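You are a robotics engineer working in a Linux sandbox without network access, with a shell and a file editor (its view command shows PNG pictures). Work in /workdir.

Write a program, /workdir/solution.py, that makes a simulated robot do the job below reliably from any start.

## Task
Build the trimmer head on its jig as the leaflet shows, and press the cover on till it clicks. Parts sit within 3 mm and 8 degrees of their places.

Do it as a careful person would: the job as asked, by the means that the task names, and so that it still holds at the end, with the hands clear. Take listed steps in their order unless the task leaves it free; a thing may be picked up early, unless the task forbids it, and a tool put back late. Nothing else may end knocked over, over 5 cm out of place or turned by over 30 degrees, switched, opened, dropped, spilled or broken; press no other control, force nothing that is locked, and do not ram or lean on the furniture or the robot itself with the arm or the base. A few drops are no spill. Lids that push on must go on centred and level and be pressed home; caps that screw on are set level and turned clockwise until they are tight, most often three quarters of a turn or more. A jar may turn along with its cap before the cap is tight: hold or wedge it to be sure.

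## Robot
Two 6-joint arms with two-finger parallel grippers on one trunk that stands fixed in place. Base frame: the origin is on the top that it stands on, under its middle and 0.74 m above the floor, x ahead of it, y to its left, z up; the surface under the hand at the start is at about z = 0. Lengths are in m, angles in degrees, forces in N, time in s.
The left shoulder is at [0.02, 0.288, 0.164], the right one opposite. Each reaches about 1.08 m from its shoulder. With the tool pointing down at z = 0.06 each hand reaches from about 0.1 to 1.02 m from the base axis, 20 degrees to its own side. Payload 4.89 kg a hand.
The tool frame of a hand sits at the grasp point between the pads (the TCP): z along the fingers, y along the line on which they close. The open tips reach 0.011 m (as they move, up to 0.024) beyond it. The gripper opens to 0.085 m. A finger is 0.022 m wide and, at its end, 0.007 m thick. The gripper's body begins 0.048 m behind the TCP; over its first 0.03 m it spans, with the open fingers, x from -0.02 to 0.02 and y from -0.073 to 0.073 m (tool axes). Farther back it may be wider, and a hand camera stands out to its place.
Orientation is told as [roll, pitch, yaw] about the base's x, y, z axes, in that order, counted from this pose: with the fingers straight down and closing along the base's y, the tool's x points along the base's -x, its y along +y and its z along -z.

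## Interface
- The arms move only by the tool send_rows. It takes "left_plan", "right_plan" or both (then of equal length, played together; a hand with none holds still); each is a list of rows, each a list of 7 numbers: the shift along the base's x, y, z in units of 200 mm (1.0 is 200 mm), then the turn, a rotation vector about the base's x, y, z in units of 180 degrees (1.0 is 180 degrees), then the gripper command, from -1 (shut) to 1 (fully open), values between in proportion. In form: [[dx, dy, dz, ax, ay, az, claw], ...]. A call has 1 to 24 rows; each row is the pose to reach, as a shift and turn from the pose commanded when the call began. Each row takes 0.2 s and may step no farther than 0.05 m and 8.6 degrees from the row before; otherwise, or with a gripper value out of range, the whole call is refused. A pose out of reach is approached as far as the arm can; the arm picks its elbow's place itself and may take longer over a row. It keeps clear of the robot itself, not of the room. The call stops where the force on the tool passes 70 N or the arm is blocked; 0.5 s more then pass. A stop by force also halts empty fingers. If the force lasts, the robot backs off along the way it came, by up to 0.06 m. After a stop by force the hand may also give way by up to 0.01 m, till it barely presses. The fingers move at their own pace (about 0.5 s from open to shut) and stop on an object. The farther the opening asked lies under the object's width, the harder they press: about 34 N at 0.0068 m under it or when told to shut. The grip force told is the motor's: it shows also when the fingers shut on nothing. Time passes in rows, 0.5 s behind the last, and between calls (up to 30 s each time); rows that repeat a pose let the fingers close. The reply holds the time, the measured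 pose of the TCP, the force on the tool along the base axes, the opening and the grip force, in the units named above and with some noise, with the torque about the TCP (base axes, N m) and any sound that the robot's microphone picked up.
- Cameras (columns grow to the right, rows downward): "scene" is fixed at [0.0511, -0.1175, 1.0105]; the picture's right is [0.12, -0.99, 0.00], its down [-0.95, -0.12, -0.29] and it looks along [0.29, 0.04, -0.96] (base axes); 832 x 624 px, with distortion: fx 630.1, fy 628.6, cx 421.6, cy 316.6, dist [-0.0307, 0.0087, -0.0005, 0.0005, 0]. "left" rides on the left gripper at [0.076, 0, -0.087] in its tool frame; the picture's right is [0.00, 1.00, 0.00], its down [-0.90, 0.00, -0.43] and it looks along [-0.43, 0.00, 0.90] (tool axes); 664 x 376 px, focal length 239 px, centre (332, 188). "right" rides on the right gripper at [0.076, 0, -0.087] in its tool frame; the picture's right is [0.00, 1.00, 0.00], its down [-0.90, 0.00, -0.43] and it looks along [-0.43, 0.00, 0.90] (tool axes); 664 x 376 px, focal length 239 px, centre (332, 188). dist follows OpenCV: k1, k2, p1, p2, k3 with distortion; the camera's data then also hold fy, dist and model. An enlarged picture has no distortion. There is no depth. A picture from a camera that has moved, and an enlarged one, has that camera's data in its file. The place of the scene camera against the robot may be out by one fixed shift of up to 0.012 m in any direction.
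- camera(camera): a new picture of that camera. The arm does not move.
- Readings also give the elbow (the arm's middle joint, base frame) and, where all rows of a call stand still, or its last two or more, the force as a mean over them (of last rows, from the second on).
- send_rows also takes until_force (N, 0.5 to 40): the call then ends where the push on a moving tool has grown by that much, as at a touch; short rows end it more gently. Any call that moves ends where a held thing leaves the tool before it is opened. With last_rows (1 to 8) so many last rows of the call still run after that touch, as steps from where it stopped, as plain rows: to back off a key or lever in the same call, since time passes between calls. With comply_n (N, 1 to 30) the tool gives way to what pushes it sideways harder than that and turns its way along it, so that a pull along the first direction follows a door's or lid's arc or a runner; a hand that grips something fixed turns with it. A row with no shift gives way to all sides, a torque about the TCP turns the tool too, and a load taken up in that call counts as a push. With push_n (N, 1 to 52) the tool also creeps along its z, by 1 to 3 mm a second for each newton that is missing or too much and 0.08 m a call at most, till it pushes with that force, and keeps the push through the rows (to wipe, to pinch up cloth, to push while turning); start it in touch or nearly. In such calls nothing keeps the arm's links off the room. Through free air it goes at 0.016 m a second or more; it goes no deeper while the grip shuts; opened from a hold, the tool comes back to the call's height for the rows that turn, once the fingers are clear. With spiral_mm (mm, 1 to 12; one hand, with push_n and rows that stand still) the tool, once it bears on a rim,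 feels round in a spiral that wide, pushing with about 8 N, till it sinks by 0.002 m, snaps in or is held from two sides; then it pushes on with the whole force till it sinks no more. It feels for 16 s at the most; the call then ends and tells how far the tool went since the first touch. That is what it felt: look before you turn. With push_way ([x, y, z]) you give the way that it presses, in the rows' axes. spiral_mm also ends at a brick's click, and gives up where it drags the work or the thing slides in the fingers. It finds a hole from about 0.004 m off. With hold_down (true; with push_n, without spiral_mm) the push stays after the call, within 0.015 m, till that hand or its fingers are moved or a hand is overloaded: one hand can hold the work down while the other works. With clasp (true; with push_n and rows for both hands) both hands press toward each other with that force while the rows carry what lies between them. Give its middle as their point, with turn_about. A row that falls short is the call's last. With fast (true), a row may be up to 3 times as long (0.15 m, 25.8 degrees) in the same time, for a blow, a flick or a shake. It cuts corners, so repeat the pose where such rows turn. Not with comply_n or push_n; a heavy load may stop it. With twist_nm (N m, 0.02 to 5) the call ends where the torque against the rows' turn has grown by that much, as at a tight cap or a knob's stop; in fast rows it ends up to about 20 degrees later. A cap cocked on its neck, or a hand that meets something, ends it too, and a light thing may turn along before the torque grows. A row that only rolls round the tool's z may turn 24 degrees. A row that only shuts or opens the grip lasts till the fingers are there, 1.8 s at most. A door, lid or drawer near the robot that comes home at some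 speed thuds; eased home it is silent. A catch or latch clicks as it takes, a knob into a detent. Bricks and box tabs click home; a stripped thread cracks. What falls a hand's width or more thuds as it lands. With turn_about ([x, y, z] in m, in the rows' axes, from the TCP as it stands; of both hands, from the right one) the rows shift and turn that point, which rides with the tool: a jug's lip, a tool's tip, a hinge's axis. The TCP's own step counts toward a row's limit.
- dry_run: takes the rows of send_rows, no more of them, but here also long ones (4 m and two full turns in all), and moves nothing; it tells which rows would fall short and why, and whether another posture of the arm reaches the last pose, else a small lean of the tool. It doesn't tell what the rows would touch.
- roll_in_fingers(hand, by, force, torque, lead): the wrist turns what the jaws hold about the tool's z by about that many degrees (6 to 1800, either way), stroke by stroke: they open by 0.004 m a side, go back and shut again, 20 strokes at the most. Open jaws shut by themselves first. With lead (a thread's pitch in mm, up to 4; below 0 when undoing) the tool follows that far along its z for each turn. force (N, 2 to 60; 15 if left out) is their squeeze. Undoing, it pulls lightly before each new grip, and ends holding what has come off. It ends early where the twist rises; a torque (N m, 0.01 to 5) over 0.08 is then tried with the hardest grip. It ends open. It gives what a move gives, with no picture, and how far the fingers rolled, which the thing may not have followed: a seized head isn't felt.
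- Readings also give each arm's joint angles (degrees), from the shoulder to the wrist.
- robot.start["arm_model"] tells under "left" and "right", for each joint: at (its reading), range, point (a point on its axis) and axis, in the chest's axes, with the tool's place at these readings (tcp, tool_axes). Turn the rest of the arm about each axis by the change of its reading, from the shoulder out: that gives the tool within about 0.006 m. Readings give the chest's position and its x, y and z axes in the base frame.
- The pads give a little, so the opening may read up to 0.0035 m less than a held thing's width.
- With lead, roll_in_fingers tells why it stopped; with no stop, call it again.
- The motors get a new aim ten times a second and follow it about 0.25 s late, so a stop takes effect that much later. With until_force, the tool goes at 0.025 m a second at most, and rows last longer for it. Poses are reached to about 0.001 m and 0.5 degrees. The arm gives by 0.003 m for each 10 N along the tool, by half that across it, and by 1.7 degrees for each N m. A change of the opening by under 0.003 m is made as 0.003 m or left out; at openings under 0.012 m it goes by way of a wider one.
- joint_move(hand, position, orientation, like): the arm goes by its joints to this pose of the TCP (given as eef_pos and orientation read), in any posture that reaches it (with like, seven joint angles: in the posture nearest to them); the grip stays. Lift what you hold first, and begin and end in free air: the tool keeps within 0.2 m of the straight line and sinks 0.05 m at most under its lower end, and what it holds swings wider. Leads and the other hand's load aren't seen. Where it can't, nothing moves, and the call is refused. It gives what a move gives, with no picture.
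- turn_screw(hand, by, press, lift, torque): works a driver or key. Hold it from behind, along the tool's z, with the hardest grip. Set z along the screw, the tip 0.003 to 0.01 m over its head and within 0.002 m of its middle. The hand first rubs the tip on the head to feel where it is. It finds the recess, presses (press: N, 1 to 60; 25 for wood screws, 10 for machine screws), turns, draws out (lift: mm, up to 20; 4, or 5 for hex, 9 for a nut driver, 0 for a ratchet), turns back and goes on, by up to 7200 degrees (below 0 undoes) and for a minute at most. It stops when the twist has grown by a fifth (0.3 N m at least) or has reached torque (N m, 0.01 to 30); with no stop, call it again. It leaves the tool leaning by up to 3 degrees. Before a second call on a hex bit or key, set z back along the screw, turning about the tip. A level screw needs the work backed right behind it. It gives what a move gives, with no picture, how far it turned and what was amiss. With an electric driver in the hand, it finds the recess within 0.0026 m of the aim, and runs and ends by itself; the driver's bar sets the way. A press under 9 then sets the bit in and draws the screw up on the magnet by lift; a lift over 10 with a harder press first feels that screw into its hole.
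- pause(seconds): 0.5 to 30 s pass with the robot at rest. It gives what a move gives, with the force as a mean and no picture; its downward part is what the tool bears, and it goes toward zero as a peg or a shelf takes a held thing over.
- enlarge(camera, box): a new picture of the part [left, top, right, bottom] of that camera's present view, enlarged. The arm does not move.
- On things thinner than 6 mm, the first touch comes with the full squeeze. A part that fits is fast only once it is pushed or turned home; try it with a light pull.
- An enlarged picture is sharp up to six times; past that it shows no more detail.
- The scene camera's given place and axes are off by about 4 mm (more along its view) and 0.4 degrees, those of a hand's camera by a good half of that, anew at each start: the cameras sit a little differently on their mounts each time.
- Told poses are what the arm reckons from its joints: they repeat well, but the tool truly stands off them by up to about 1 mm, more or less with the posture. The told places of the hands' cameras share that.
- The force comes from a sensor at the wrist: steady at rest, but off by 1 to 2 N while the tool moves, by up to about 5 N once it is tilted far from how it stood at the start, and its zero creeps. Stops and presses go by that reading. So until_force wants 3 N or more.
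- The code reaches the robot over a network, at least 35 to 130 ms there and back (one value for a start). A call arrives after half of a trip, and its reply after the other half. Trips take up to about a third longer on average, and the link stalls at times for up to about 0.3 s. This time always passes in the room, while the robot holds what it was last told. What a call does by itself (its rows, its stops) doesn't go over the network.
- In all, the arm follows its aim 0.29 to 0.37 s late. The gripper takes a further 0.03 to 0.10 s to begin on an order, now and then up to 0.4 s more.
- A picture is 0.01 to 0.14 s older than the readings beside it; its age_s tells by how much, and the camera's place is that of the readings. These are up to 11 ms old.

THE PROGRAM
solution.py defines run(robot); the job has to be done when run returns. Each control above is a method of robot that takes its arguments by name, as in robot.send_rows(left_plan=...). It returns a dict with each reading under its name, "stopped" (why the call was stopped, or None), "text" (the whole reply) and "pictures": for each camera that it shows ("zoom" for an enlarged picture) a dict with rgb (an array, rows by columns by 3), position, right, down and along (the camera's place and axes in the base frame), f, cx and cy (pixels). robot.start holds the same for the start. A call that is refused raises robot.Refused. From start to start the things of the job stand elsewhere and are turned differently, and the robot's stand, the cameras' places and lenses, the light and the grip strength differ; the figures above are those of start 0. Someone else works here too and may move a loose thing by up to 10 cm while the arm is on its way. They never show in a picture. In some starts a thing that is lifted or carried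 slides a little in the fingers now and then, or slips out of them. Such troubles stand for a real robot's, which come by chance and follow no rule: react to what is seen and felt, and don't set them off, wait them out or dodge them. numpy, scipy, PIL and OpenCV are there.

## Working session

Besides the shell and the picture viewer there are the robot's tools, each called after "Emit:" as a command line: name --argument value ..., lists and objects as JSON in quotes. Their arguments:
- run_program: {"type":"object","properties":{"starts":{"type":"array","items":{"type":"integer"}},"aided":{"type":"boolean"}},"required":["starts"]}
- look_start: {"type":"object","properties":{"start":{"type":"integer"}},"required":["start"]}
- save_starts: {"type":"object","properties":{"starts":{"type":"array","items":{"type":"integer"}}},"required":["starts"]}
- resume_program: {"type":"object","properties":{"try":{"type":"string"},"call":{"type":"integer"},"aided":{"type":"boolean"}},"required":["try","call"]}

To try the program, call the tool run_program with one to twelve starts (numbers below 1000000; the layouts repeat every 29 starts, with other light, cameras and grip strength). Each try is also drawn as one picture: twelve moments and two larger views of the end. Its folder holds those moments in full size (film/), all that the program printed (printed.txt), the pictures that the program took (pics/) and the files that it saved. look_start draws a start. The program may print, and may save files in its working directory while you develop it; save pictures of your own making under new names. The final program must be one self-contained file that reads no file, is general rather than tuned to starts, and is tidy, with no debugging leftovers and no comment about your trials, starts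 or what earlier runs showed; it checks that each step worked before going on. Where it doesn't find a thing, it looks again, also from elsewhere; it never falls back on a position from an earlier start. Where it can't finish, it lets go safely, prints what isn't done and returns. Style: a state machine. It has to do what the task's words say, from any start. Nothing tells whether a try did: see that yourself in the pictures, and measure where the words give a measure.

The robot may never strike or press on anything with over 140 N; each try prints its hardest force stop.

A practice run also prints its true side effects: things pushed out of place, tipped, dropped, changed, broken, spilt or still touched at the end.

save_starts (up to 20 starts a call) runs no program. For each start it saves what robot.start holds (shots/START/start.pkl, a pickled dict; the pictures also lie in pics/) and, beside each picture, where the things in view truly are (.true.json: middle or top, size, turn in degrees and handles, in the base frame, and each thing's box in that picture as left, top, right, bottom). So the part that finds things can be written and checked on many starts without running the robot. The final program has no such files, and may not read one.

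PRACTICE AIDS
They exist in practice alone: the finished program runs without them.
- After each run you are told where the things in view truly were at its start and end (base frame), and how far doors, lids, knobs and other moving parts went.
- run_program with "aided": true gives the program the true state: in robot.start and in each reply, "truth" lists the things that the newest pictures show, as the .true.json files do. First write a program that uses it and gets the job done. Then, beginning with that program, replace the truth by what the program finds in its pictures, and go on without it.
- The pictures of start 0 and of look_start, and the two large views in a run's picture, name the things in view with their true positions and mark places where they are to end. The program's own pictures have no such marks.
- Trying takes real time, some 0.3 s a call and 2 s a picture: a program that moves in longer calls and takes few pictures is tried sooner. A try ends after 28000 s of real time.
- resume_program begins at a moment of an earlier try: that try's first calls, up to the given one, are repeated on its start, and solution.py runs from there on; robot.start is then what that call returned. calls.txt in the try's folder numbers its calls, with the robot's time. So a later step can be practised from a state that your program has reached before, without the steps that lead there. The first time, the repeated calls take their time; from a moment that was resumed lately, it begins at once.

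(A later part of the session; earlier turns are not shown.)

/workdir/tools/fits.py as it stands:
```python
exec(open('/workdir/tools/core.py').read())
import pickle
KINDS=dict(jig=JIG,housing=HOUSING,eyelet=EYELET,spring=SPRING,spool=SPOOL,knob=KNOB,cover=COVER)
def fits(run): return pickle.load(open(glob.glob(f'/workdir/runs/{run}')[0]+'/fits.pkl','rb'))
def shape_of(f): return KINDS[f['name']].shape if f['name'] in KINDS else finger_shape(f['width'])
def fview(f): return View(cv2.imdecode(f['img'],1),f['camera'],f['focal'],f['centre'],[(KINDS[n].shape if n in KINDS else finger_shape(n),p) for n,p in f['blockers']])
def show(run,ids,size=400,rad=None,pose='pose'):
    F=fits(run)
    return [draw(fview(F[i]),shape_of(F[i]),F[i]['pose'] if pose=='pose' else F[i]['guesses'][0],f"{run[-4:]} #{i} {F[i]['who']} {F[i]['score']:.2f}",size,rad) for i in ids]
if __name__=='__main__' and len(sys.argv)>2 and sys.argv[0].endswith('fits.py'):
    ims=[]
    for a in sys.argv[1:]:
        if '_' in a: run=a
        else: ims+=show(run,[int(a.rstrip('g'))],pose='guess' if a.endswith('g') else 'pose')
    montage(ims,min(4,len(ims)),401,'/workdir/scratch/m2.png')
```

Emit:
run_program --starts '[4,20,28,10,17,22,27,6]'

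```text
start 4: the program ran to its end; ended at 465 s after 377 calls; force stops 0; side effects: none; picture: runs/021_start4/film.png
truly, at the start (base frame, m): head housing middle [0.36, 0.155, 0.03], turned -90.0 degrees; line eyelet middle [0.265, 0.098, 0.021], turned -131.0 degrees; line eyelet middle [0.316, 0.233, 0.021], turned 39.0 degrees; feed spring middle [0.186, 0.037, 0.01], turned -154.0 degrees; wound spool middle [0.343, -0.211, 0.028], turned 17.0 degrees; bump knob middle [0.178, -0.18, 0.015], turned 149.0 degrees; head cover middle [0.376, -0.342, 0.021], turned -165.0 degrees; head leaflet middle [0.583, 0.013, 0.133], turned -95.0 degrees; head jig middle [0.325, 0.0, 0.029], turned -90.0 degrees; head kit board middle [0.325, 0.0, 0.009], turned -90.0 degrees
truly, at the end (base frame, m): head housing middle [0.325, 0.0, 0.058], turned -89.0 degrees; line eyelet middle [0.327, -0.044, 0.063], turned 91.0 degrees; wound spool middle [0.325, 0.0, 0.067], turned 17.0 degrees; bump knob middle [0.326, 0.001, 0.088], turned 150.0 degrees; head cover middle [0.325, 0.0, 0.078], turned -166.0 degrees; towel middle [0.288, 0.554, 0.022], its own corners [[0.257, 0.636, 0.003], [0.18, 0.559, 0.008], [0.399, 0.498, 0.003], [0.345, 0.624, 0.021]], 25% lying open
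6 leaflet 484 0.09
28 insert: DROP housing 0.25
79 insert: DROP first eyelet 0.33
134 insert: DROP second eyelet 0.58
157 grasp: the second eyelet has been moved
164 inspect: the second eyelet is not where it was
253 insert: DROP spring 0.39
311 insert: DROP spool 0.40
360 insert: DROP knob 0.26
414 insert: DROP cover 0.39
465 the head is built and its cover has clicked

start 20: the program ran to its end; ended at 557 s after 419 calls; force stops 0; side effects: none; picture: runs/021_start20/film.png
truly, at the start (base frame, m): head housing middle [0.469, 0.249, 0.03], turned -173.0 degrees; line eyelet middle [0.305, 0.213, 0.021], turned -81.0 degrees; line eyelet middle [0.335, 0.174, 0.021], turned 149.0 degrees; feed spring middle [0.279, 0.077, 0.02], turned -173.0 degrees; wound spool middle [0.401, -0.087, 0.028], turned -90.0 degrees; bump knob middle [0.315, -0.165, 0.025], turned -90.0 degrees; head cover middle [0.457, -0.27, 0.021], turned 75.0 degrees; head leaflet middle [0.648, 0.093, 0.133], turned -88.0 degrees; head jig middle [0.375, 0.05, 0.029], turned -90.0 degrees; head kit board middle [0.375, 0.05, 0.009], turned -90.0 degrees
truly, at the end (base frame, m): head housing middle [0.375, 0.049, 0.058], turned -90.0 degrees; line eyelet middle [0.375, 0.006, 0.063], turned -90.0 degrees; wound spool middle [0.375, 0.05, 0.067], turned 118.0 degrees; bump knob middle [0.375, 0.049, 0.088], turned -93.0 degrees; head cover middle [0.375, 0.049, 0.078], turned 76.0 degrees; towel middle [0.338, 0.604, 0.022], its own corners [[0.307, 0.686, 0.003], [0.23, 0.609, 0.008], [0.449, 0.548, 0.003], [0.395, 0.674, 0.021]], 25% lying open
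18 leaflet 554 -0.03
36 insert: DROP housing 0.63
94 insert: DROP first eyelet 0.33
151 insert: DROP second eyelet 0.54
241 insert: DROP spring 0.51
330 insert: DROP spool 0.56
447 insert: DROP knob 0.15
501 insert: DROP cover 0.29
557 the head is built and its cover has clicked

start 28: the program ran to its end; ended at 542 s after 405 calls; force stops 0; side effects: none; picture: runs/021_start28/film.png
truly, at the start (base frame, m): head housing middle [0.476, 0.25, 0.03], turned -83.0 degrees; line eyelet middle [0.31, 0.189, 0.021], turned 140.0 degrees; line eyelet middle [0.347, 0.339, 0.021], turned 45.0 degrees; feed spring middle [0.236, 0.068, 0.01], turned -178.0 degrees; wound spool middle [0.461, -0.112, 0.028], turned 14.0 degrees; bump knob middle [0.322, -0.089, 0.025], turned 25.0 degrees; head cover middle [0.468, -0.249, 0.019], turned 147.0 degrees; head leaflet middle [0.645, 0.1, 0.133], turned -90.0 degrees; head jig middle [0.375, 0.1, 0.029], turned -90.0 degrees; head kit board middle [0.375, 0.1, 0.009], turned -90.0 degrees
truly, at the end (base frame, m): head housing middle [0.375, 0.1, 0.058], turned -90.0 degrees; line eyelet middle [0.375, 0.057, 0.063], turned 90.0 degrees; wound spool middle [0.375, 0.101, 0.067], turned 15.0 degrees; bump knob middle [0.374, 0.101, 0.088], turned 11.0 degrees; head cover middle [0.375, 0.1, 0.078], turned 145.0 degrees; towel middle [0.338, 0.654, 0.022], its own corners [[0.307, 0.736, 0.003], [0.23, 0.659, 0.008], [0.449, 0.598, 0.003], [0.395, 0.724, 0.021]], 25% lying open; head jig middle [0.375, 0.1, 0.029], turned -90.0 degrees; head kit board middle [0.375, 0.1, 0.009], turned -90.0 degrees
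19 leaflet 549 -0.00
34 insert: DROP housing 0.39
89 insert: DROP first eyelet 0.29
229 insert: DROP second eyelet 0.18
325 insert: DROP spring 0.20
384 insert: DROP spool 0.36
437 insert: DROP knob 0.62
490 insert: DROP cover 0.33
542 the head is built and its cover has clicked

start 10: the program ran to its end; ended at 563 s after 231 calls; force stops 0; side effects: none; picture: runs/021_start10/film.png
truly, at the start (base frame, m): head housing middle [0.41, 0.155, 0.03], turned -90.0 degrees; line eyelet middle [0.246, 0.089, 0.011], turned -27.0 degrees; line eyelet middle [0.448, 0.243, 0.021], turned -115.0 degrees; feed spring middle [0.269, -0.002, 0.02], turned -12.0 degrees; wound spool middle [0.446, -0.134, 0.028], turned 28.0 degrees; bump knob middle [0.321, -0.273, 0.025], turned 58.0 degrees; head cover middle [0.509, -0.279, 0.02], turned -177.0 degrees; head leaflet middle [0.636, 0.014, 0.133], turned -87.0 degrees; head jig middle [0.375, 0.0, 0.029], turned -90.0 degrees; head kit board middle [0.375, 0.0, 0.009], turned -90.0 degrees
truly, at the end (base frame, m): head housing middle [0.375, -0.001, 0.058], turned -90.0 degrees; line eyelet middle [0.245, 0.118, 0.011], turned 0.0 degrees; line eyelet middle [0.448, 0.243, 0.021], turned -115.0 degrees; feed spring middle [0.269, -0.002, 0.02], turned -12.0 degrees; wound spool middle [0.446, -0.134, 0.028], turned 28.0 degrees; bump knob middle [0.321, -0.273, 0.025], turned 58.0 degrees; head cover middle [0.509, -0.279, 0.02], turned -177.0 degrees; towel middle [0.338, 0.554, 0.022], its own corners [[0.307, 0.636, 0.003], [0.23, 0.559, 0.008], [0.449, 0.498, 0.003], [0.395, 0.624, 0.021]], 25% lying open
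6 leaflet 538 -0.04
31 insert: DROP housing 0.13
82 insert: DROP first eyelet 0.43
199 grasp: the first eyelet has been moved
213 grasp: the first eyelet has been moved
237 grasp: the first eyelet is not between the fingers
257 grasp: the first eyelet has been moved
272 grasp: the first eyelet has been moved
276 inspect: the first eyelet is not where it was
381 inspect: the first eyelet is not where it was
463 inspect: the first eyelet is not where it was
556 inspect: the first eyelet is not where it was
563 not done: first eyelet, second eyelet, spring, spool, knob, cover

start 17: the program ran to its end; ended at 600 s after 456 calls; force stops 0; side effects: none; picture: runs/021_start17/film.png
truly, at the start (base frame, m): head housing middle [0.384, 0.231, 0.03], turned 169.0 degrees; line eyelet middle [0.276, 0.214, 0.021], turned 31.0 degrees; line eyelet middle [0.287, 0.325, 0.021], turned -1.0 degrees; feed spring middle [0.157, 0.036, 0.01], turned -94.0 degrees; wound spool middle [0.375, -0.09, 0.028], turned -90.0 degrees; bump knob middle [0.256, -0.125, 0.025], turned 176.0 degrees; head cover middle [0.369, -0.27, 0.023], turned -74.0 degrees; head leaflet middle [0.577, 0.018, 0.133], turned -85.0 degrees; towel middle [0.288, 0.604, 0.022], its own corners [[0.257, 0.686, 0.003], [0.18, 0.609, 0.008], [0.399, 0.548, 0.003], [0.345, 0.674, 0.021]], 25% lying open; head jig middle [0.325, 0.05, 0.029], turned -90.0 degrees; head kit board middle [0.325, 0.05, 0.009], turned -90.0 degrees
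truly, at the end (base frame, m): head housing middle [0.325, 0.05, 0.058], turned 90.0 degrees; line eyelet middle [0.326, 0.006, 0.063], turned 90.0 degrees; wound spool middle [0.325, 0.05, 0.067], turned -95.0 degrees; bump knob middle [0.325, 0.05, 0.088], turned 131.0 degrees; head cover middle [0.325, 0.05, 0.078], turned -72.0 degrees; towel middle [0.288, 0.604, 0.022], its own corners [[0.257, 0.686, 0.003], [0.18, 0.609, 0.008], [0.399, 0.548, 0.003], [0.345, 0.674, 0.021]], 25% lying open
7 leaflet 481 -0.09
30 insert: DROP housing 0.35
87 insert: DROP first eyelet 0.60
118 set_down: the first eyelet slipped out of the fingers
260 insert: DROP second eyelet 0.48
291 insert: the second eyelet slipped out of the fingers
346 insert: DROP spring 0.44
404 insert: DROP spool 0.25
454 insert: DROP knob 0.39
506 insert: DROP cover 0.75
535 insert: the cover slipped out of the fingers
548 inspect: the cover is not where it was
600 the head is built and its cover has clicked

start 22: the program ran to its end; ended at 482 s after 392 calls; force stops 0; side effects: none; picture: runs/021_start22/film.png
truly, at the start (base frame, m): head housing middle [0.387, 0.26, 0.03], turned -76.0 degrees; line eyelet middle [0.186, 0.161, 0.011], turned 97.0 degrees; line eyelet middle [0.293, 0.258, 0.021], turned -36.0 degrees; feed spring middle [0.163, -0.045, 0.01], turned -167.0 degrees; wound spool middle [0.341, -0.041, 0.028], turned 156.0 degrees; bump knob middle [0.441, -0.124, 0.025], turned 82.0 degrees; head cover middle [0.297, -0.229, 0.022], turned -120.0 degrees; head leaflet middle [0.591, 0.074, 0.133], turned -90.0 degrees; head jig middle [0.325, 0.1, 0.029], turned -90.0 degrees; head kit board middle [0.325, 0.1, 0.009], turned -90.0 degrees
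truly, at the end (base frame, m): head housing middle [0.325, 0.1, 0.058], turned -90.0 degrees; line eyelet middle [0.326, 0.057, 0.063], turned -89.0 degrees; wound spool middle [0.326, 0.1, 0.067], turned 126.0 degrees; bump knob middle [0.326, 0.1, 0.088], turned 147.0 degrees; head cover middle [0.325, 0.1, 0.078], turned -123.0 degrees; towel middle [0.288, 0.654, 0.022], its own corners [[0.257, 0.736, 0.003], [0.18, 0.659, 0.008], [0.399, 0.598, 0.003], [0.345, 0.724, 0.021]], 25% lying open; head jig middle [0.325, 0.1, 0.029], turned -90.0 degrees; head kit board middle [0.325, 0.1, 0.009], turned -90.0 degrees
7 leaflet 492 0.00
28 insert: DROP housing 0.57
80 insert: DROP first eyelet 0.62
178 insert: DROP second eyelet 0.43
238 insert: DROP spring 0.33
318 insert: DROP spool 0.59
373 insert: DROP knob 0.61
429 insert: DROP cover 0.66
482 the head is built and its cover has clicked

start 27: the program ran to its end; ended at 548 s after 426 calls; force stops 0; side effects: none; picture: runs/021_start27/film.png
truly, at the start (base frame, m): head housing middle [0.47, 0.153, 0.03], turned 176.0 degrees; line eyelet middle [0.372, 0.22, 0.021], turned 58.0 degrees; feed spring middle [0.243, -0.097, 0.01], turned -58.0 degrees; wound spool middle [0.425, -0.14, 0.028], turned -90.0 degrees; bump knob middle [0.316, -0.194, 0.025], turned -139.0 degrees; head cover middle [0.43, -0.315, 0.023], turned 170.0 degrees; head leaflet middle [0.641, 0.0, 0.133], turned -92.0 degrees; head jig middle [0.375, 0.0, 0.029], turned -90.0 degrees; head kit board middle [0.375, 0.0, 0.009], turned -90.0 degrees
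truly, at the end (base frame, m): head housing middle [0.375, 0.0, 0.058], turned 90.0 degrees; line eyelet middle [0.375, -0.043, 0.063], turned -90.0 degrees; wound spool middle [0.375, 0.0, 0.067], turned -71.0 degrees; bump knob middle [0.375, 0.0, 0.088], turned -164.0 degrees; head cover middle [0.375, 0.0, 0.078], turned 169.0 degrees; towel middle [0.338, 0.554, 0.022], its own corners [[0.307, 0.636, 0.003], [0.23, 0.559, 0.008], [0.449, 0.498, 0.003], [0.395, 0.624, 0.021]], 25% lying open
7 leaflet 541 0.04
38 insert: the housing slipped out of the fingers
73 insert: the housing stopped 6.5 mm from its seat
100 insert: DROP first eyelet 0.44
154 insert: DROP second eyelet 0.52
214 insert: the second eyelet slipped out of the fingers
307 insert: DROP spring 0.30
361 insert: DROP spool 0.42
410 insert: DROP knob 0.66
498 insert: DROP cover 0.30
548 the head is built and its cover has clicked

start 6: the program ran to its end; ended at 492 s after 379 calls; force stops 0; side effects: none; picture: runs/021_start6/film.png
truly, at the start (base frame, m): head housing middle [0.429, 0.096, 0.03], turned 15.0 degrees; line eyelet middle [0.41, 0.191, 0.021], turned 88.0 degrees; line eyelet middle [0.362, 0.23, 0.021], turned 41.0 degrees; feed spring middle [0.244, -0.024, 0.01], turned 136.0 degrees; wound spool middle [0.439, -0.202, 0.028], turned 89.0 degrees; bump knob middle [0.387, -0.306, 0.025], turned 51.0 degrees; head cover middle [0.498, -0.385, 0.019], turned 83.0 degrees; head leaflet middle [0.622, 0.064, 0.133], turned -90.0 degrees; head jig middle [0.375, -0.05, 0.029], turned -90.0 degrees; head kit board middle [0.375, -0.05, 0.009], turned -90.0 degrees
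truly, at the end (base frame, m): head housing middle [0.375, -0.05, 0.058], turned 90.0 degrees; line eyelet middle [0.376, -0.007, 0.063], turned -90.0 degrees; line eyelet middle [0.376, -0.094, 0.063], turned 90.0 degrees; wound spool middle [0.376, -0.05, 0.067], turned 56.0 degrees; bump knob middle [0.376, -0.05, 0.088], turned 85.0 degrees; head cover middle [0.375, -0.05, 0.078], turned 80.0 degrees; towel middle [0.338, 0.504, 0.022], its own corners [[0.307, 0.586, 0.003], [0.23, 0.509, 0.008], [0.449, 0.448, 0.003], [0.395, 0.574, 0.021]], 25% lying open
7 leaflet 523 0.00
37 insert: DROP housing 0.18
94 insert: DROP first eyelet 0.66
186 insert: DROP second eyelet 0.30
252 insert: DROP spring 0.48
302 grasp: the spool has been moved
306 inspect: the spool is not where it was
329 insert: DROP spool 0.41
383 insert: DROP knob 0.65
438 insert: DROP cover 0.23
492 the head is built and its cover has clicked
```

```bash
cd /workdir; awk '$1>80 && $1<280' runs/021_start10/log.txt | grep "##\|identify\|track\|grips" | cut -c1-160 | head -30; awk '$1>80 && $1<280' runs/021_start10/log.txt | grep "fit#.* find" | awk '$5>0.42' | cut -c1-120 | head -14; echo; awk '$1>50 && $1<80' runs/021_start27/log.txt | grep "##\|track\|load\|identify" | cut -c1-150
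```

```text
  82.2 ## insert: DROP first eyelet 0.43
 190.3    fit#82 identify eyelet 0.38 mid[327.9 -53.2  50. ] lean 91.9 yaw 37.5 d[ 1.9  6.1 -0.4]
 190.3    grips [(2.3, 'STAND_UP', 40, '[307.4 -52.7  58. ] rv[ -0.1 -35.   -0.4]'), (4.5, 'STAND_UP', 40, '[301.8 -52.7  54.7] rv[-83.    0.3 159.4]')]
 199.3    fit#83 track eyelet 0.19 mid[316.6 -52.5  38.5] lean 72.9 yaw -170.7 d[-3.9  0.3 -0. ]
 199.3 ## grasp: the first eyelet has been moved
 203.7    fit#88 identify eyelet 0.52 mid[320.  -52.3  38.9] lean 70.0 yaw 170.5 d[-0.5  0.5  0.4]
 203.7    grips [(2.4, 'STAND_UP', 33, '[306.9 -52.1  57.7] rv[ -0.3 -35.   -1. ]'), (4.5, 'STAND_UP', 40, '[301.3 -52.   54.5] rv[-82.7   0.8 158.8]')]
 213.3    fit#89 track eyelet 0.17 mid[316.6 -51.9  38.7] lean 71.5 yaw -175.6 d[-3.4  0.4 -0.2]
 213.3 ## grasp: the first eyelet has been moved
 220.9    fit#94 identify eyelet 0.52 mid[318.8 -52.4  40.3] lean 69.2 yaw 171.3 d[-1.2 -0.1  1.4]
 220.9    grips [(8.7, 'STAND_UP', 40, '[319.3 -72.4  49.6] rv[ 42.8  43.  -82.2]'), (10.0, 'STAND_UP', 33, '[319.3 -66.8  52.9] rv[ 27.5 -27.4  87.2]')]
 233.1    fit#95 track eyelet 0.39 mid[322.4 -55.   31.6] lean 87.7 yaw -71.5 d[ 3.1 -1.3 -0. ]
 236.9    fit#96 track eyelet 0.34 mid[321.2 -55.   31.5] lean 91.1 yaw 74.0 d[-1.2 -0.  -0. ]
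 236.9 ## grasp: the first eyelet is not between the fingers
 247.5    fit#101 identify eyelet 0.46 mid[319.6 -53.6  31.8] lean 86.7 yaw -28.9 d[-2.8  1.4  0.2]
 247.5    grips [(4.1, 'STAND_UP', 28, '[308.2 -52.5  53.5] rv[ -0.3 -35.   -0.9]'), (6.5, 'STAND_UP', 40, '[302.6 -52.4  50.3] rv[-82.7   0.7 158.9]')]
 257.3    fit#102 track eyelet 0.18 mid[321.3 -52.7  34.7] lean 70.6 yaw -171.2 d[ 0.1 -0.   0. ]
 257.3 ## grasp: the first eyelet has been moved
 261.9    fit#107 identify eyelet 0.53 mid[321.8 -52.3  33.9] lean 69.7 yaw 169.8 d[ 0.6  0.4 -0.8]
 261.9    grips [(3.6, 'STAND_UP', 28, '[307.9 -51.9  55. ] rv[ -0.3 -35.   -0.9]'), (5.6, 'STAND_UP', 40, '[302.3 -51.8  51.7] rv[-82.8   0.6 159. ]')]
 271.8    fit#108 track eyelet 0.33 mid[319.2 -51.7  36.3] lean 70.2 yaw 161.3 d[-1.7  0.4 -0. ]
 271.8 ## grasp: the first eyelet has been moved
 276.4    fit#113 identify eyelet 0.49 mid[321.9 -52.7  33.6] lean 69.8 yaw 169.3 d[ 1.  -0.6 -2.7]
 276.4 ## inspect: the first eyelet is not where it was
  92.1    fit#32 find eyelet 0.44 mid[244.4 119.1  15.7] lean 91.2 yaw -162.6 d[-0.7  0.6 -5.5]
  92.1    fit#38 find eyelet 0.47 mid[479.   17.   17.6] lean 70.2 yaw 2.1 d[15.7 -7.4 -6.5]
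  92.1    fit#60 find eyelet 0.50 mid[426.1 -47.6  34.4] lean 62.8 yaw 73.7 d[ 51.7 -51.5  -5.7]
  92.1    fit#63 find eyelet 0.43 mid[326.8 -61.1  47.8] lean 92.2 yaw 152.5 d[-46.5 -51.   -5.6]
  92.1    fit#65 find eyelet 0.54 mid[326.  -59.3  50.4] lean 75.7 yaw -80.6 d[-47.1 -48.1  -5.9]
 190.3    fit#79 find eyelet 0.45 mid[320.  -53.8  31.6] lean 91.7 yaw -27.8 d[-11.7   5.6  -5.6]
 190.3    fit#81 find eyelet 0.56 mid[320.5 -52.8  38.5] lean 72.5 yaw 175.7 d[-10.    6.6  -1.6]
 203.7    fit#85 find eyelet 0.44 mid[319.8 -53.4  31.6] lean 93.8 yaw -44.1 d[-1.3 -0.6 -5.6]
 203.7    fit#87 find eyelet 0.51 mid[321.5 -52.6  34.7] lean 70.0 yaw 170.7 d[ 1.7  0.2 -5.4]
 220.9    fit#91 find eyelet 0.46 mid[319.3 -53.7  31.6] lean 93.7 yaw -37.6 d[-1.5 -1.4 -5.6]
 220.9    fit#92 find eyelet 0.47 mid[319.8 -55.6  18.8] lean 66.0 yaw 7.5 d[-6.9 -3.3 -5.4]
 220.9    fit#93 find eyelet 0.50 mid[314.7 -52.7  35.3] lean 70.8 yaw 170.9 d[-4.7 -0.4 -4.9]
 247.5    fit#98 find eyelet 0.43 mid[319.9 -53.6  31.6] lean 93.2 yaw -89.7 d[-0.   1.4 -5.6]
 247.5    fit#100 find eyelet 0.55 mid[321.3 -52.7  34.7] lean 69.7 yaw 172.3 d[ 2.6  2.3 -5.5]

  58.8    fit#25 track housing 0.66 mid[470.2 153.9  28.8] lean 0.2 yaw -3.7 d[ 0.2  0.7 -0.1]
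  62.8    fit#26 track housing 0.61 mid[469.9 153.8  29. ] lean 0.1 yaw -3.7 d[-0.3 -0.1  0.2]
  69.1    fit#27 sight_load housing 0.63 mid[375.2   0.5  84.8] lean 0.4 yaw -89.7 d[-0.1 -0.  -3.1]
  69.1    load housing taken [ 0.4  0.  18.8] slid [ 0.  -0.   0.1] turned [-0.1 -0.  -0. ]
  69.1    fit#28 track jig 0.73 mid[374.8  -0.2  28.4] lean 0.2 yaw -0.2 d[-0.6 -0.1 -0.3]
  73.0 ## insert: the housing stopped 6.5 mm from its seat
  75.2    fit#29 sight_load housing 0.63 mid[374.8  -0.   85. ] lean 0.3 yaw -90.3 d[-0.  0. -3.]
  75.2    load housing taken [ 0.4  0.  18.8] slid [0.  0.  0.1] turned [-0.1 -0.   0.1]
  75.2    fit#30 track jig 0.69 mid[374.9   0.6  28. ] lean 0.3 yaw -0.2 d[ 0.1  0.9 -0.4]
```

```bash
cd /workdir && python tools/fits.py 021_start10 32 38 60 65 81 87 95 100; awk '$1>80 && $1<95' runs/021_start10/log.txt | grep "fit#.* find" | awk '{print $2,$5,$6,$7,$8}' | head -16 | tr '\n' ';'
```

```text
fit#31 0.38 mid[242.8 117.6 5.5];fit#32 0.44 mid[244.4 119.1 15.7];fit#33 0.27 mid[247.5 107.7 5.4];fit#34 0.26 mid[249. 101.9 15.6];fit#35 0.32 mid[484.9 53.6 5.4];fit#36 0.30 mid[484.5 55.5 15.6];fit#37 0.35 mid[480. 25.5 21.2];fit#38 0.47 mid[479. 17. 17.6];fit#39 0.27 mid[487.4 -55.6 5.3];fit#40 0.25 mid[484.2 -58.1 15.5];fit#41 0.29 mid[484.9 -2.2 5.3];fit#42 0.26 mid[480.3 12.2 20.3];fit#43 0.26 mid[480.4 -35.5 20.2];fit#44 0.41 mid[478.5 -13.1 26.3];fit#45 0.41 mid[ 107.8 -391.8;fit#46 0.30 mid[296.5 -2.7 20.2];
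```

View /workdir/scratch/m2.png

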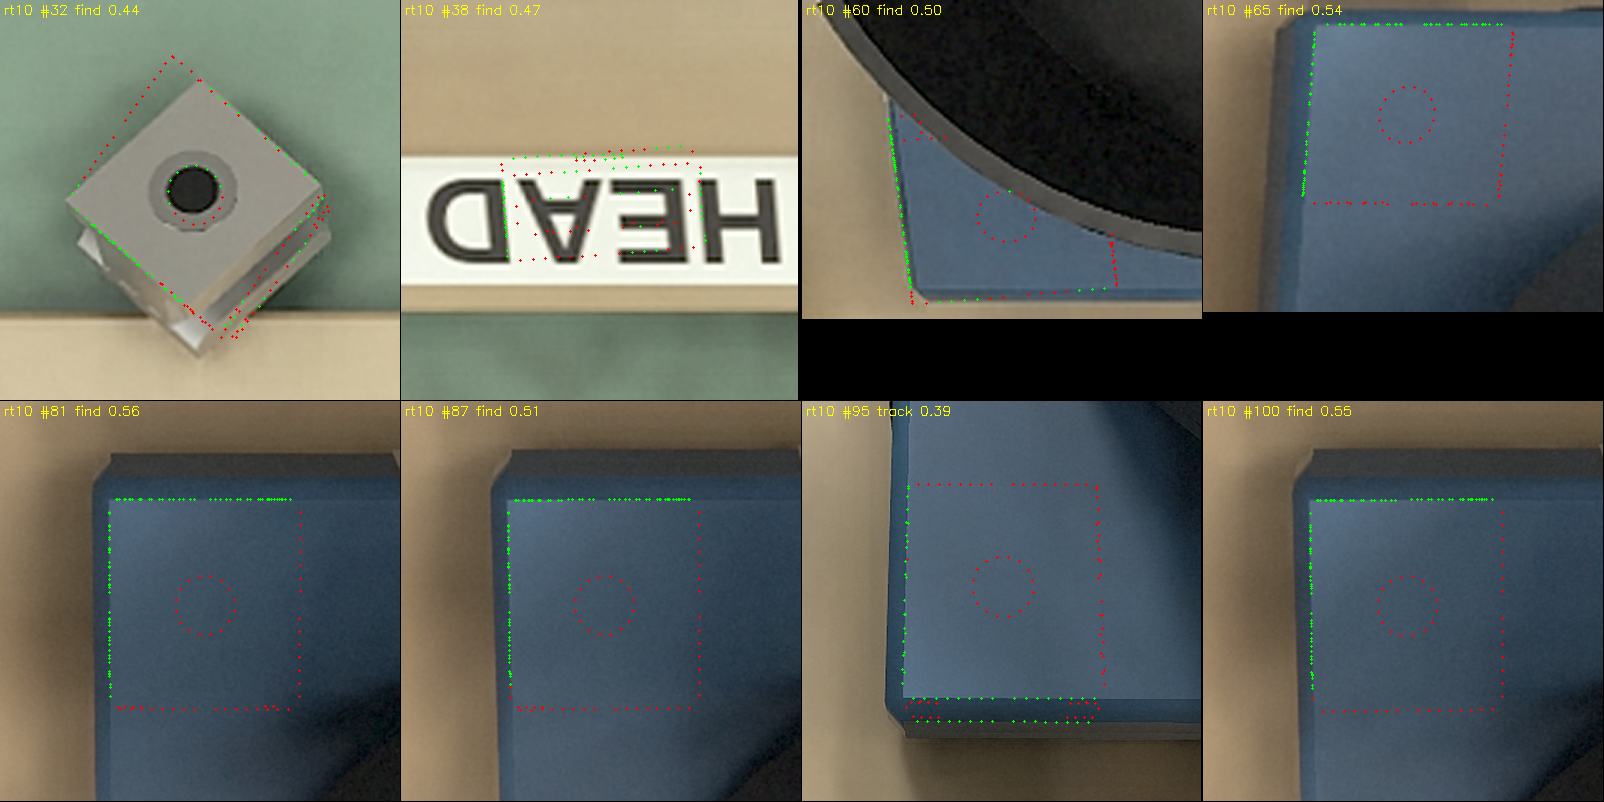

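```bash
cd /workdir && wc -l src/*.py && cat build.sh && cat src/40_bench.py
```

```text
   19 src/00_head.py
   91 src/10_geometry.py
  208 src/20_shapes.py
  185 src/30_vision.py
  279 src/40_bench.py
  148 src/50_arm.py
  116 src/60_grips.py
  360 src/70_builder.py
 1406 total
#!/bin/sh
# build.sh [dev]
cd /workdir && cat src/[0-9]*.py > solution.py && { [ "$1" = dev ] && cat tools/dbg.py >> solution.py; python -m py_compile solution.py; wc -l solution.py; }
# ---------------------------------------------------------------- parts and bench

@dataclass(frozen=True, eq=False)
class Kind:
    """What is known about a kind of part."""
    shape: Shape
    colour: Optional[tuple]     # log red/green, blue/green and brightness; None for bare metal
    sure: float                 # the score from which a fit is believed
    rests: list                 # (height of its middle, orientation) for each way that it may lie
    freedom: tuple              # how far it may be from such a rest
    round: bool = True
    width: float = 0            # across the place where it is held
    depths: tuple = ()          # heights of the fingertips over its bottom, the best first
    tilts: tuple = ()           # how far it may lean after a fall
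    girth: tuple = ()           # width and height at which it is held from the side, and how deep

    @property
    def small(self):
        """The small parts are of bare metal and the same either way up."""
        return self.colour is None

    @cached_property
    def tumbles(self):
        """Like the rests, for the ways that it may lie after a fall."""
        rolls = (0, 90) if self.small else (0,) if self.round else range(0, 180, 20)
        spins = range(0, 360, 30 if len(rolls) > 2 else 15)
        points = self.shape.edges[:, :3] - self.shape.middle
        turns = [turn(z=spin) @ turn(x=tilt) @ turn(z=roll) for spin, tilt, roll in product(spins, self.tilts, rolls)]
        return [(-apply(orientation, points)[:, 2].min(), orientation) for orientation in turns]


def spun(height, orientation, step, until=180):
    return [(height, turn(z=spin) @ orientation) for spin in range(0, until, step)]


FIXED, FLAT, TILTED = (30, 30, 0.5, 0.3, 0.3, 30), (30, 30, 0.5, 2, 2, 30), (30, 30, 6, 12, 12, 30)
EYELET_RESTS = spun(11, LEVEL, 10) + spun(10, turn(x=90), 10) + spun(5.4, turn(y=90), 10)
SPRING_RESTS = spun(10, LEVEL, 60, 360) + [rest for roll in (0, 120, 240)
                                           for rest in spun(10.4, turn(y=90) @ turn(z=roll), 15)]
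JIG = Kind(jig_shape(), (-0.25, 0.24, -0.26), 0.45, spun(18.5, turn(z=-90), 10), FIXED, round=False)
HOUSING = Kind(housing_shape(), (0.04, -0.05, -1.0), 0.45, spun(20, LEVEL, 10), TILTED, round=False,
               width=14, depths=(15,), tilts=(25,))
EYELET = Kind(eyelet_shape(), None, 0.45, EYELET_RESTS, FLAT, round=False,
              width=10, depths=(6, 11.5), tilts=(22, 45, 68))
SPRING = Kind(spring_shape(), None, 0.31, SPRING_RESTS, FLAT, width=21, depths=(6, 11.5), tilts=(22, 45, 68))
SPOOL = Kind(spool_shape(), (0.02, -0.11, 0.4), 0.48, [(18, LEVEL)], TILTED,
             width=32, depths=(25,), tilts=(25, 45, 70, 90, 140, 170), girth=(74, 12, 12))
KNOB = Kind(knob_shape(), (0.67, -0.83, 0.0), 0.45, [(15, LEVEL)], TILTED,
            width=42, depths=(7, 12), tilts=(25, 50, 80, 107, 170), girth=(42, 17, 4))
COVER = Kind(cover_shape(), (0.38, 0.2, -0.33), 0.42, [(13, LEVEL)], TILTED, width=57, depths=(13.5,), tilts=(25, 45))
PAPER = (0.02, -0.09, 0.3)
BOARD_TOP = 10


@dataclass(eq=False)
class Part:
    name: str
    kind: Kind
    base: Optional["Part"] = None           # the part that it goes on
    offset: Optional[np.ndarray] = None     # its seat, in the frame of that part
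    pose: Optional[np.ndarray] = None       # where it is; None while that is not known
    last_seen: Optional[np.ndarray] = None
    fallen: bool = False
    seated: bool = False

    @property
    def shape(self):
        return self.kind.shape

    @property
    def middle(self):
        return self.shape.middle_at(self.pose)

    @property
    def points(self):
        return apply(self.pose, self.shape.edges[:, :3])

    @property
    def seat(self):
        return self.base.pose @ self.offset

    @property
    def frame(self):
        """Its pose about its middle, without the spin of a round part."""
        return placed(swing(UP, self.pose[:3, 2]) if self.kind.round else self.pose, self.middle)

    @property
    def on_seat(self):
        off = inv(self.seat) @ self.pose
        twist = 0 if self.kind.round else np.degrees(np.arcsin(abs(off[1, 0])))
        return norm(self.shape.middle_at(off) - self.shape.middle) < 2.5 and max(lean(off), twist) < 6

    def extent(self, direction):
        """The width of a small part along this direction."""
        return round(np.ptp(self.points @ direction) + 2 * self.shape.edges[:, 6].max())

    def lose(self):
        self.last_seen, self.pose = self.middle, None


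@dataclass
class Prism:
    """An upright obstacle: aside tells how far points are from its outline."""
    aside: Callable
    top: float

    def gaps(self, points):
        return np.maximum(self.aside(points), points[..., 2] - self.top)


def plane(top):
    return Prism(lambda points: np.full(points.shape[:-1], -1e3), top)


def block(pose, half_x, half_y, top):
    return Prism(lambda points: np.max(np.abs(apply(inv(pose), points)[..., :2]) - [half_x, half_y], axis=-1), top)


def column(centre, radius, top):
    return Prism(lambda points: norm(points[..., :2] - centre[:2], axis=-1) - radius, top)


def housing_wall(pose):
    def aside(points):
        x, _, _, r = folded(apply(inv(pose), points))
        gap = np.maximum(r - 50, np.minimum(46.9 - r, 42.2 - x))
        return np.where(gap < -1, -10, gap)     # thin as it is, there is no getting through it
    return Prism(aside, pose[2, 3] + 36)


def leaning_sheet(foot, slope):
    """The leaflet, which leans back from the line x = foot + slope * y."""
    return Prism(lambda points: 0.89 * (foot + points @ [-1, slope, 0.51]), 265)


UNSEEN = leaning_sheet(np.inf, 0)


class Bench:
    """The kit, the places of its parts and the room that is left for the hands."""

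    def __init__(self):
        self.jig = Part("jig", JIG, seated=True)
        housing = Part("housing", HOUSING, self.jig, shift(z=28) @ turn(z=90))
        spool = Part("spool", SPOOL, housing, shift(z=11))
        self.parts = [housing,
                      Part("first eyelet", EYELET, housing, shift(43.55, 0, 13.5)),
                      Part("second eyelet", EYELET, housing, shift(-43.55, 0, 13.5)),
                      Part("spring", SPRING, housing, shift(z=4)),
                      spool,
                      Part("knob", KNOB, spool, shift(z=24)),
                      Part("cover", COVER, housing, shift(z=27))]
        self.leaflet = UNSEEN

    def others(self, part):
        return [other for other in [self.jig, *self.parts] if other is not part and other.pose is not None]

    def blockers(self, part, point):
        """The things that may hide some of a part at this point."""
        return [(other.shape, other.pose) for other in self.others(part)
                if norm(other.middle - point) < other.shape.reach + part.shape.reach + 50]

    def has_room(self, part, point):
        """Whether the part could have its middle at this point, which is not its twin's nor in the leaflet."""
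        twins = [other for other in self.others(part) if other.kind is part.kind]
        return self.leaflet.aside(point) > 3 and all(norm((point - twin.middle)[:2]) > 9.5 for twin in twins)

    def supports(self, part):
        """The table, the kit board, the jig and the other parts."""
        found = [plane(0)]
        for other in self.others(part):
            pose, z = other.pose, other.pose[2, 3]
            if other.kind is JIG:
                found += [block(pose, 120, 325, z), column(apply(pose, [-75, -115, 0]), 6, z + 7),
                          block(pose, 65, 65, z + 16), column(other.middle, 40, z + 28),
                          *(column(apply(pose, [x, 0, 0]), 4, z + 37) for x in (-26, 26))]
            elif other.kind is HOUSING and other.seated:
                found += [column(other.middle, 50, z + 4), housing_wall(pose), column(other.middle, 7, z + 40)]
            elif other.kind is EYELET and other.seated:
                found.append(block(pose, 5.4, 10, z + 23))
            else:
                points = other.points
                radius = norm(points[:, :2] - other.middle[:2], axis=1).max()
                found.append(column(other.middle, radius + 1, points[:, 2].max() + 1))
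        return found

    def obstacles(self, part):
        return self.supports(part) + [self.leaflet]

    def floors(self, part, point, radius):
        """The heights on which the part could rest within the radius of this point."""
        spots = point + radius * np.array(list(product(np.linspace(-1, 1, 9), np.linspace(-1, 1, 9), [0])))
        tops = np.max([np.where(prism.aside(spots) < 0, prism.top, 0) for prism in self.supports(part)], axis=0)
        heights, counts = np.unique(tops.round(1), return_counts=True)
        return heights[counts >= 4]

    def find(self, view, part, point, span, rests, freedom):
        """The best fit of the part within the span of a point, lying in one of these ways on what is there."""
        shape, fits = part.shape, [(0.0, Fit(LEVEL, 0.0))]
        for floor in [BOARD_TOP] if part.kind is JIG else self.floors(part, point, span):
            guesses = [placed(orientation, view.ground(view.project(point), floor + height)) @ shift(*-shape.middle)
                       for height, orientation in rests]
            fit = locate(view, shape, guesses, span, freedom)
            middle = shape.middle_at(fit.pose)
            if self.has_room(part, middle):
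                afloat_or_sunk = part.kind.small and floor != self.floors(part, middle, 5).max()
                fits.append((fit.score - 0.1 * afloat_or_sunk, fit))
        return max(fits, key=lambda pair: pair[0])[1]


def least_gap(obstacles, points):
    return min(prism.gaps(points).min() for prism in obstacles)


def crowding(obstacles, points):
    """A cost that grows as the points come near the obstacles, and steeply where they would touch."""
    gaps = np.array([prism.gaps(points).min() for prism in obstacles])
    return np.sum(np.clip(1 - gaps / 8, 0, 1) ** 2 * 2 + np.maximum(1 - gaps, 0) * 10)


def clear_of(obstacles, pose, points, margin):
    """The pose, lifted until the points that ride with it keep this margin."""
    for _ in range(200):
        missing = margin - least_gap(obstacles, apply(pose, points))
        if missing < 0.01:
            break
        pose = shift(z=min(missing + 0.05, 3)) @ pose
    return pose


class Overview:
    """A wide picture from high above, which suggests spots that are worth a closer look."""

    def __init__(self, view):
        rgb = view.rgb.astype(np.float32)
        self.scale = view.focal / view.eye[2]
        self.places = view.ground(np.dstack(np.indices(rgb.shape[:2])[::-1]), 20)
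        self.grey = np.sqrt(cv2.GaussianBlur(rgb.mean(axis=2), (0, 0), self.scale) + 8)
        tone = cv2.GaussianBlur(rgb, (0, 0), 1.5 * self.scale) + 12
        bright = np.log(tone.mean(axis=2))
        self.colour = np.dstack([np.log(tone[..., 0] / tone[..., 1]), np.log(tone[..., 2] / tone[..., 1]),
                                 np.maximum(bright - np.median(bright), -1)])
        self.squarely = np.cos(np.arctan(norm(self.places[..., :2] - view.eye[:2], axis=2) / view.eye[2]))

    def likeness(self, colour, spread=(0.14, 0.14, 0.28)):
        return np.exp(-0.5 * np.sum(((self.colour - colour) / spread) ** 2, axis=2)).astype(np.float32)

    def spots(self, part, bench, count):
        """(merit, point) for the likeliest places: patches of its colour, or glints for bare metal."""
        radius = part.shape.radius * self.scale
        if part.kind.small:
            corners = np.sqrt(np.maximum(cv2.cornerMinEigenVal(self.grey, int(radius) * 2 + 1), 0))
            merit = cv2.GaussianBlur(corners * self.likeness((0, -0.02, 0), (0.1, 0.1, 9)), (0, 0), 0.7 * radius)
            on_board = apply(inv(bench.jig.pose), self.places)
            merit[(np.abs(on_board[..., 0] - 108) < 18) & (np.abs(on_board[..., 1]) < 65)] *= 0.2     # its label
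        else:
            like = self.likeness(part.kind.colour)
            merit = cv2.GaussianBlur(like, (0, 0), 0.7 * radius) - cv2.GaussianBlur(like, (0, 0), 1.4 * radius)
        merit *= self.squarely * (np.abs(self.places[..., 1]) < 530) * (self.places[..., 0] > 60)
        merit[bench.leaflet.aside(self.places) < 15] *= 0.1
        for other in bench.others(part):
            merit[norm(self.places[..., :2] - other.middle[:2], axis=2) < other.shape.reach + 5] *= 0.1
        found = []
        for _ in range(count):
            best = np.unravel_index(merit.argmax(), merit.shape)
            found.append((merit[best], self.places[best]))
            merit[norm(self.places - self.places[best], axis=2) < part.shape.radius + 12] = 0
        return found

    def paper_edge(self, jig):
        """Points along the near edge of the white paper behind the kit board."""
        places = self.places * [1, 1, 0]
        paper = (self.likeness(PAPER) > 0.4) & (apply(inv(jig.pose), places)[..., 0] > 122)
        paper = cv2.erode(paper.astype(np.uint8), np.ones((3, 3))).astype(bool) & (np.abs(places[..., 1]) < 400)
        columns = np.flatnonzero(paper.any(axis=0))
        columns = columns if len(columns) > 130 * self.scale else columns[:0]
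        return places[paper.argmax(axis=0)[columns], columns]
```

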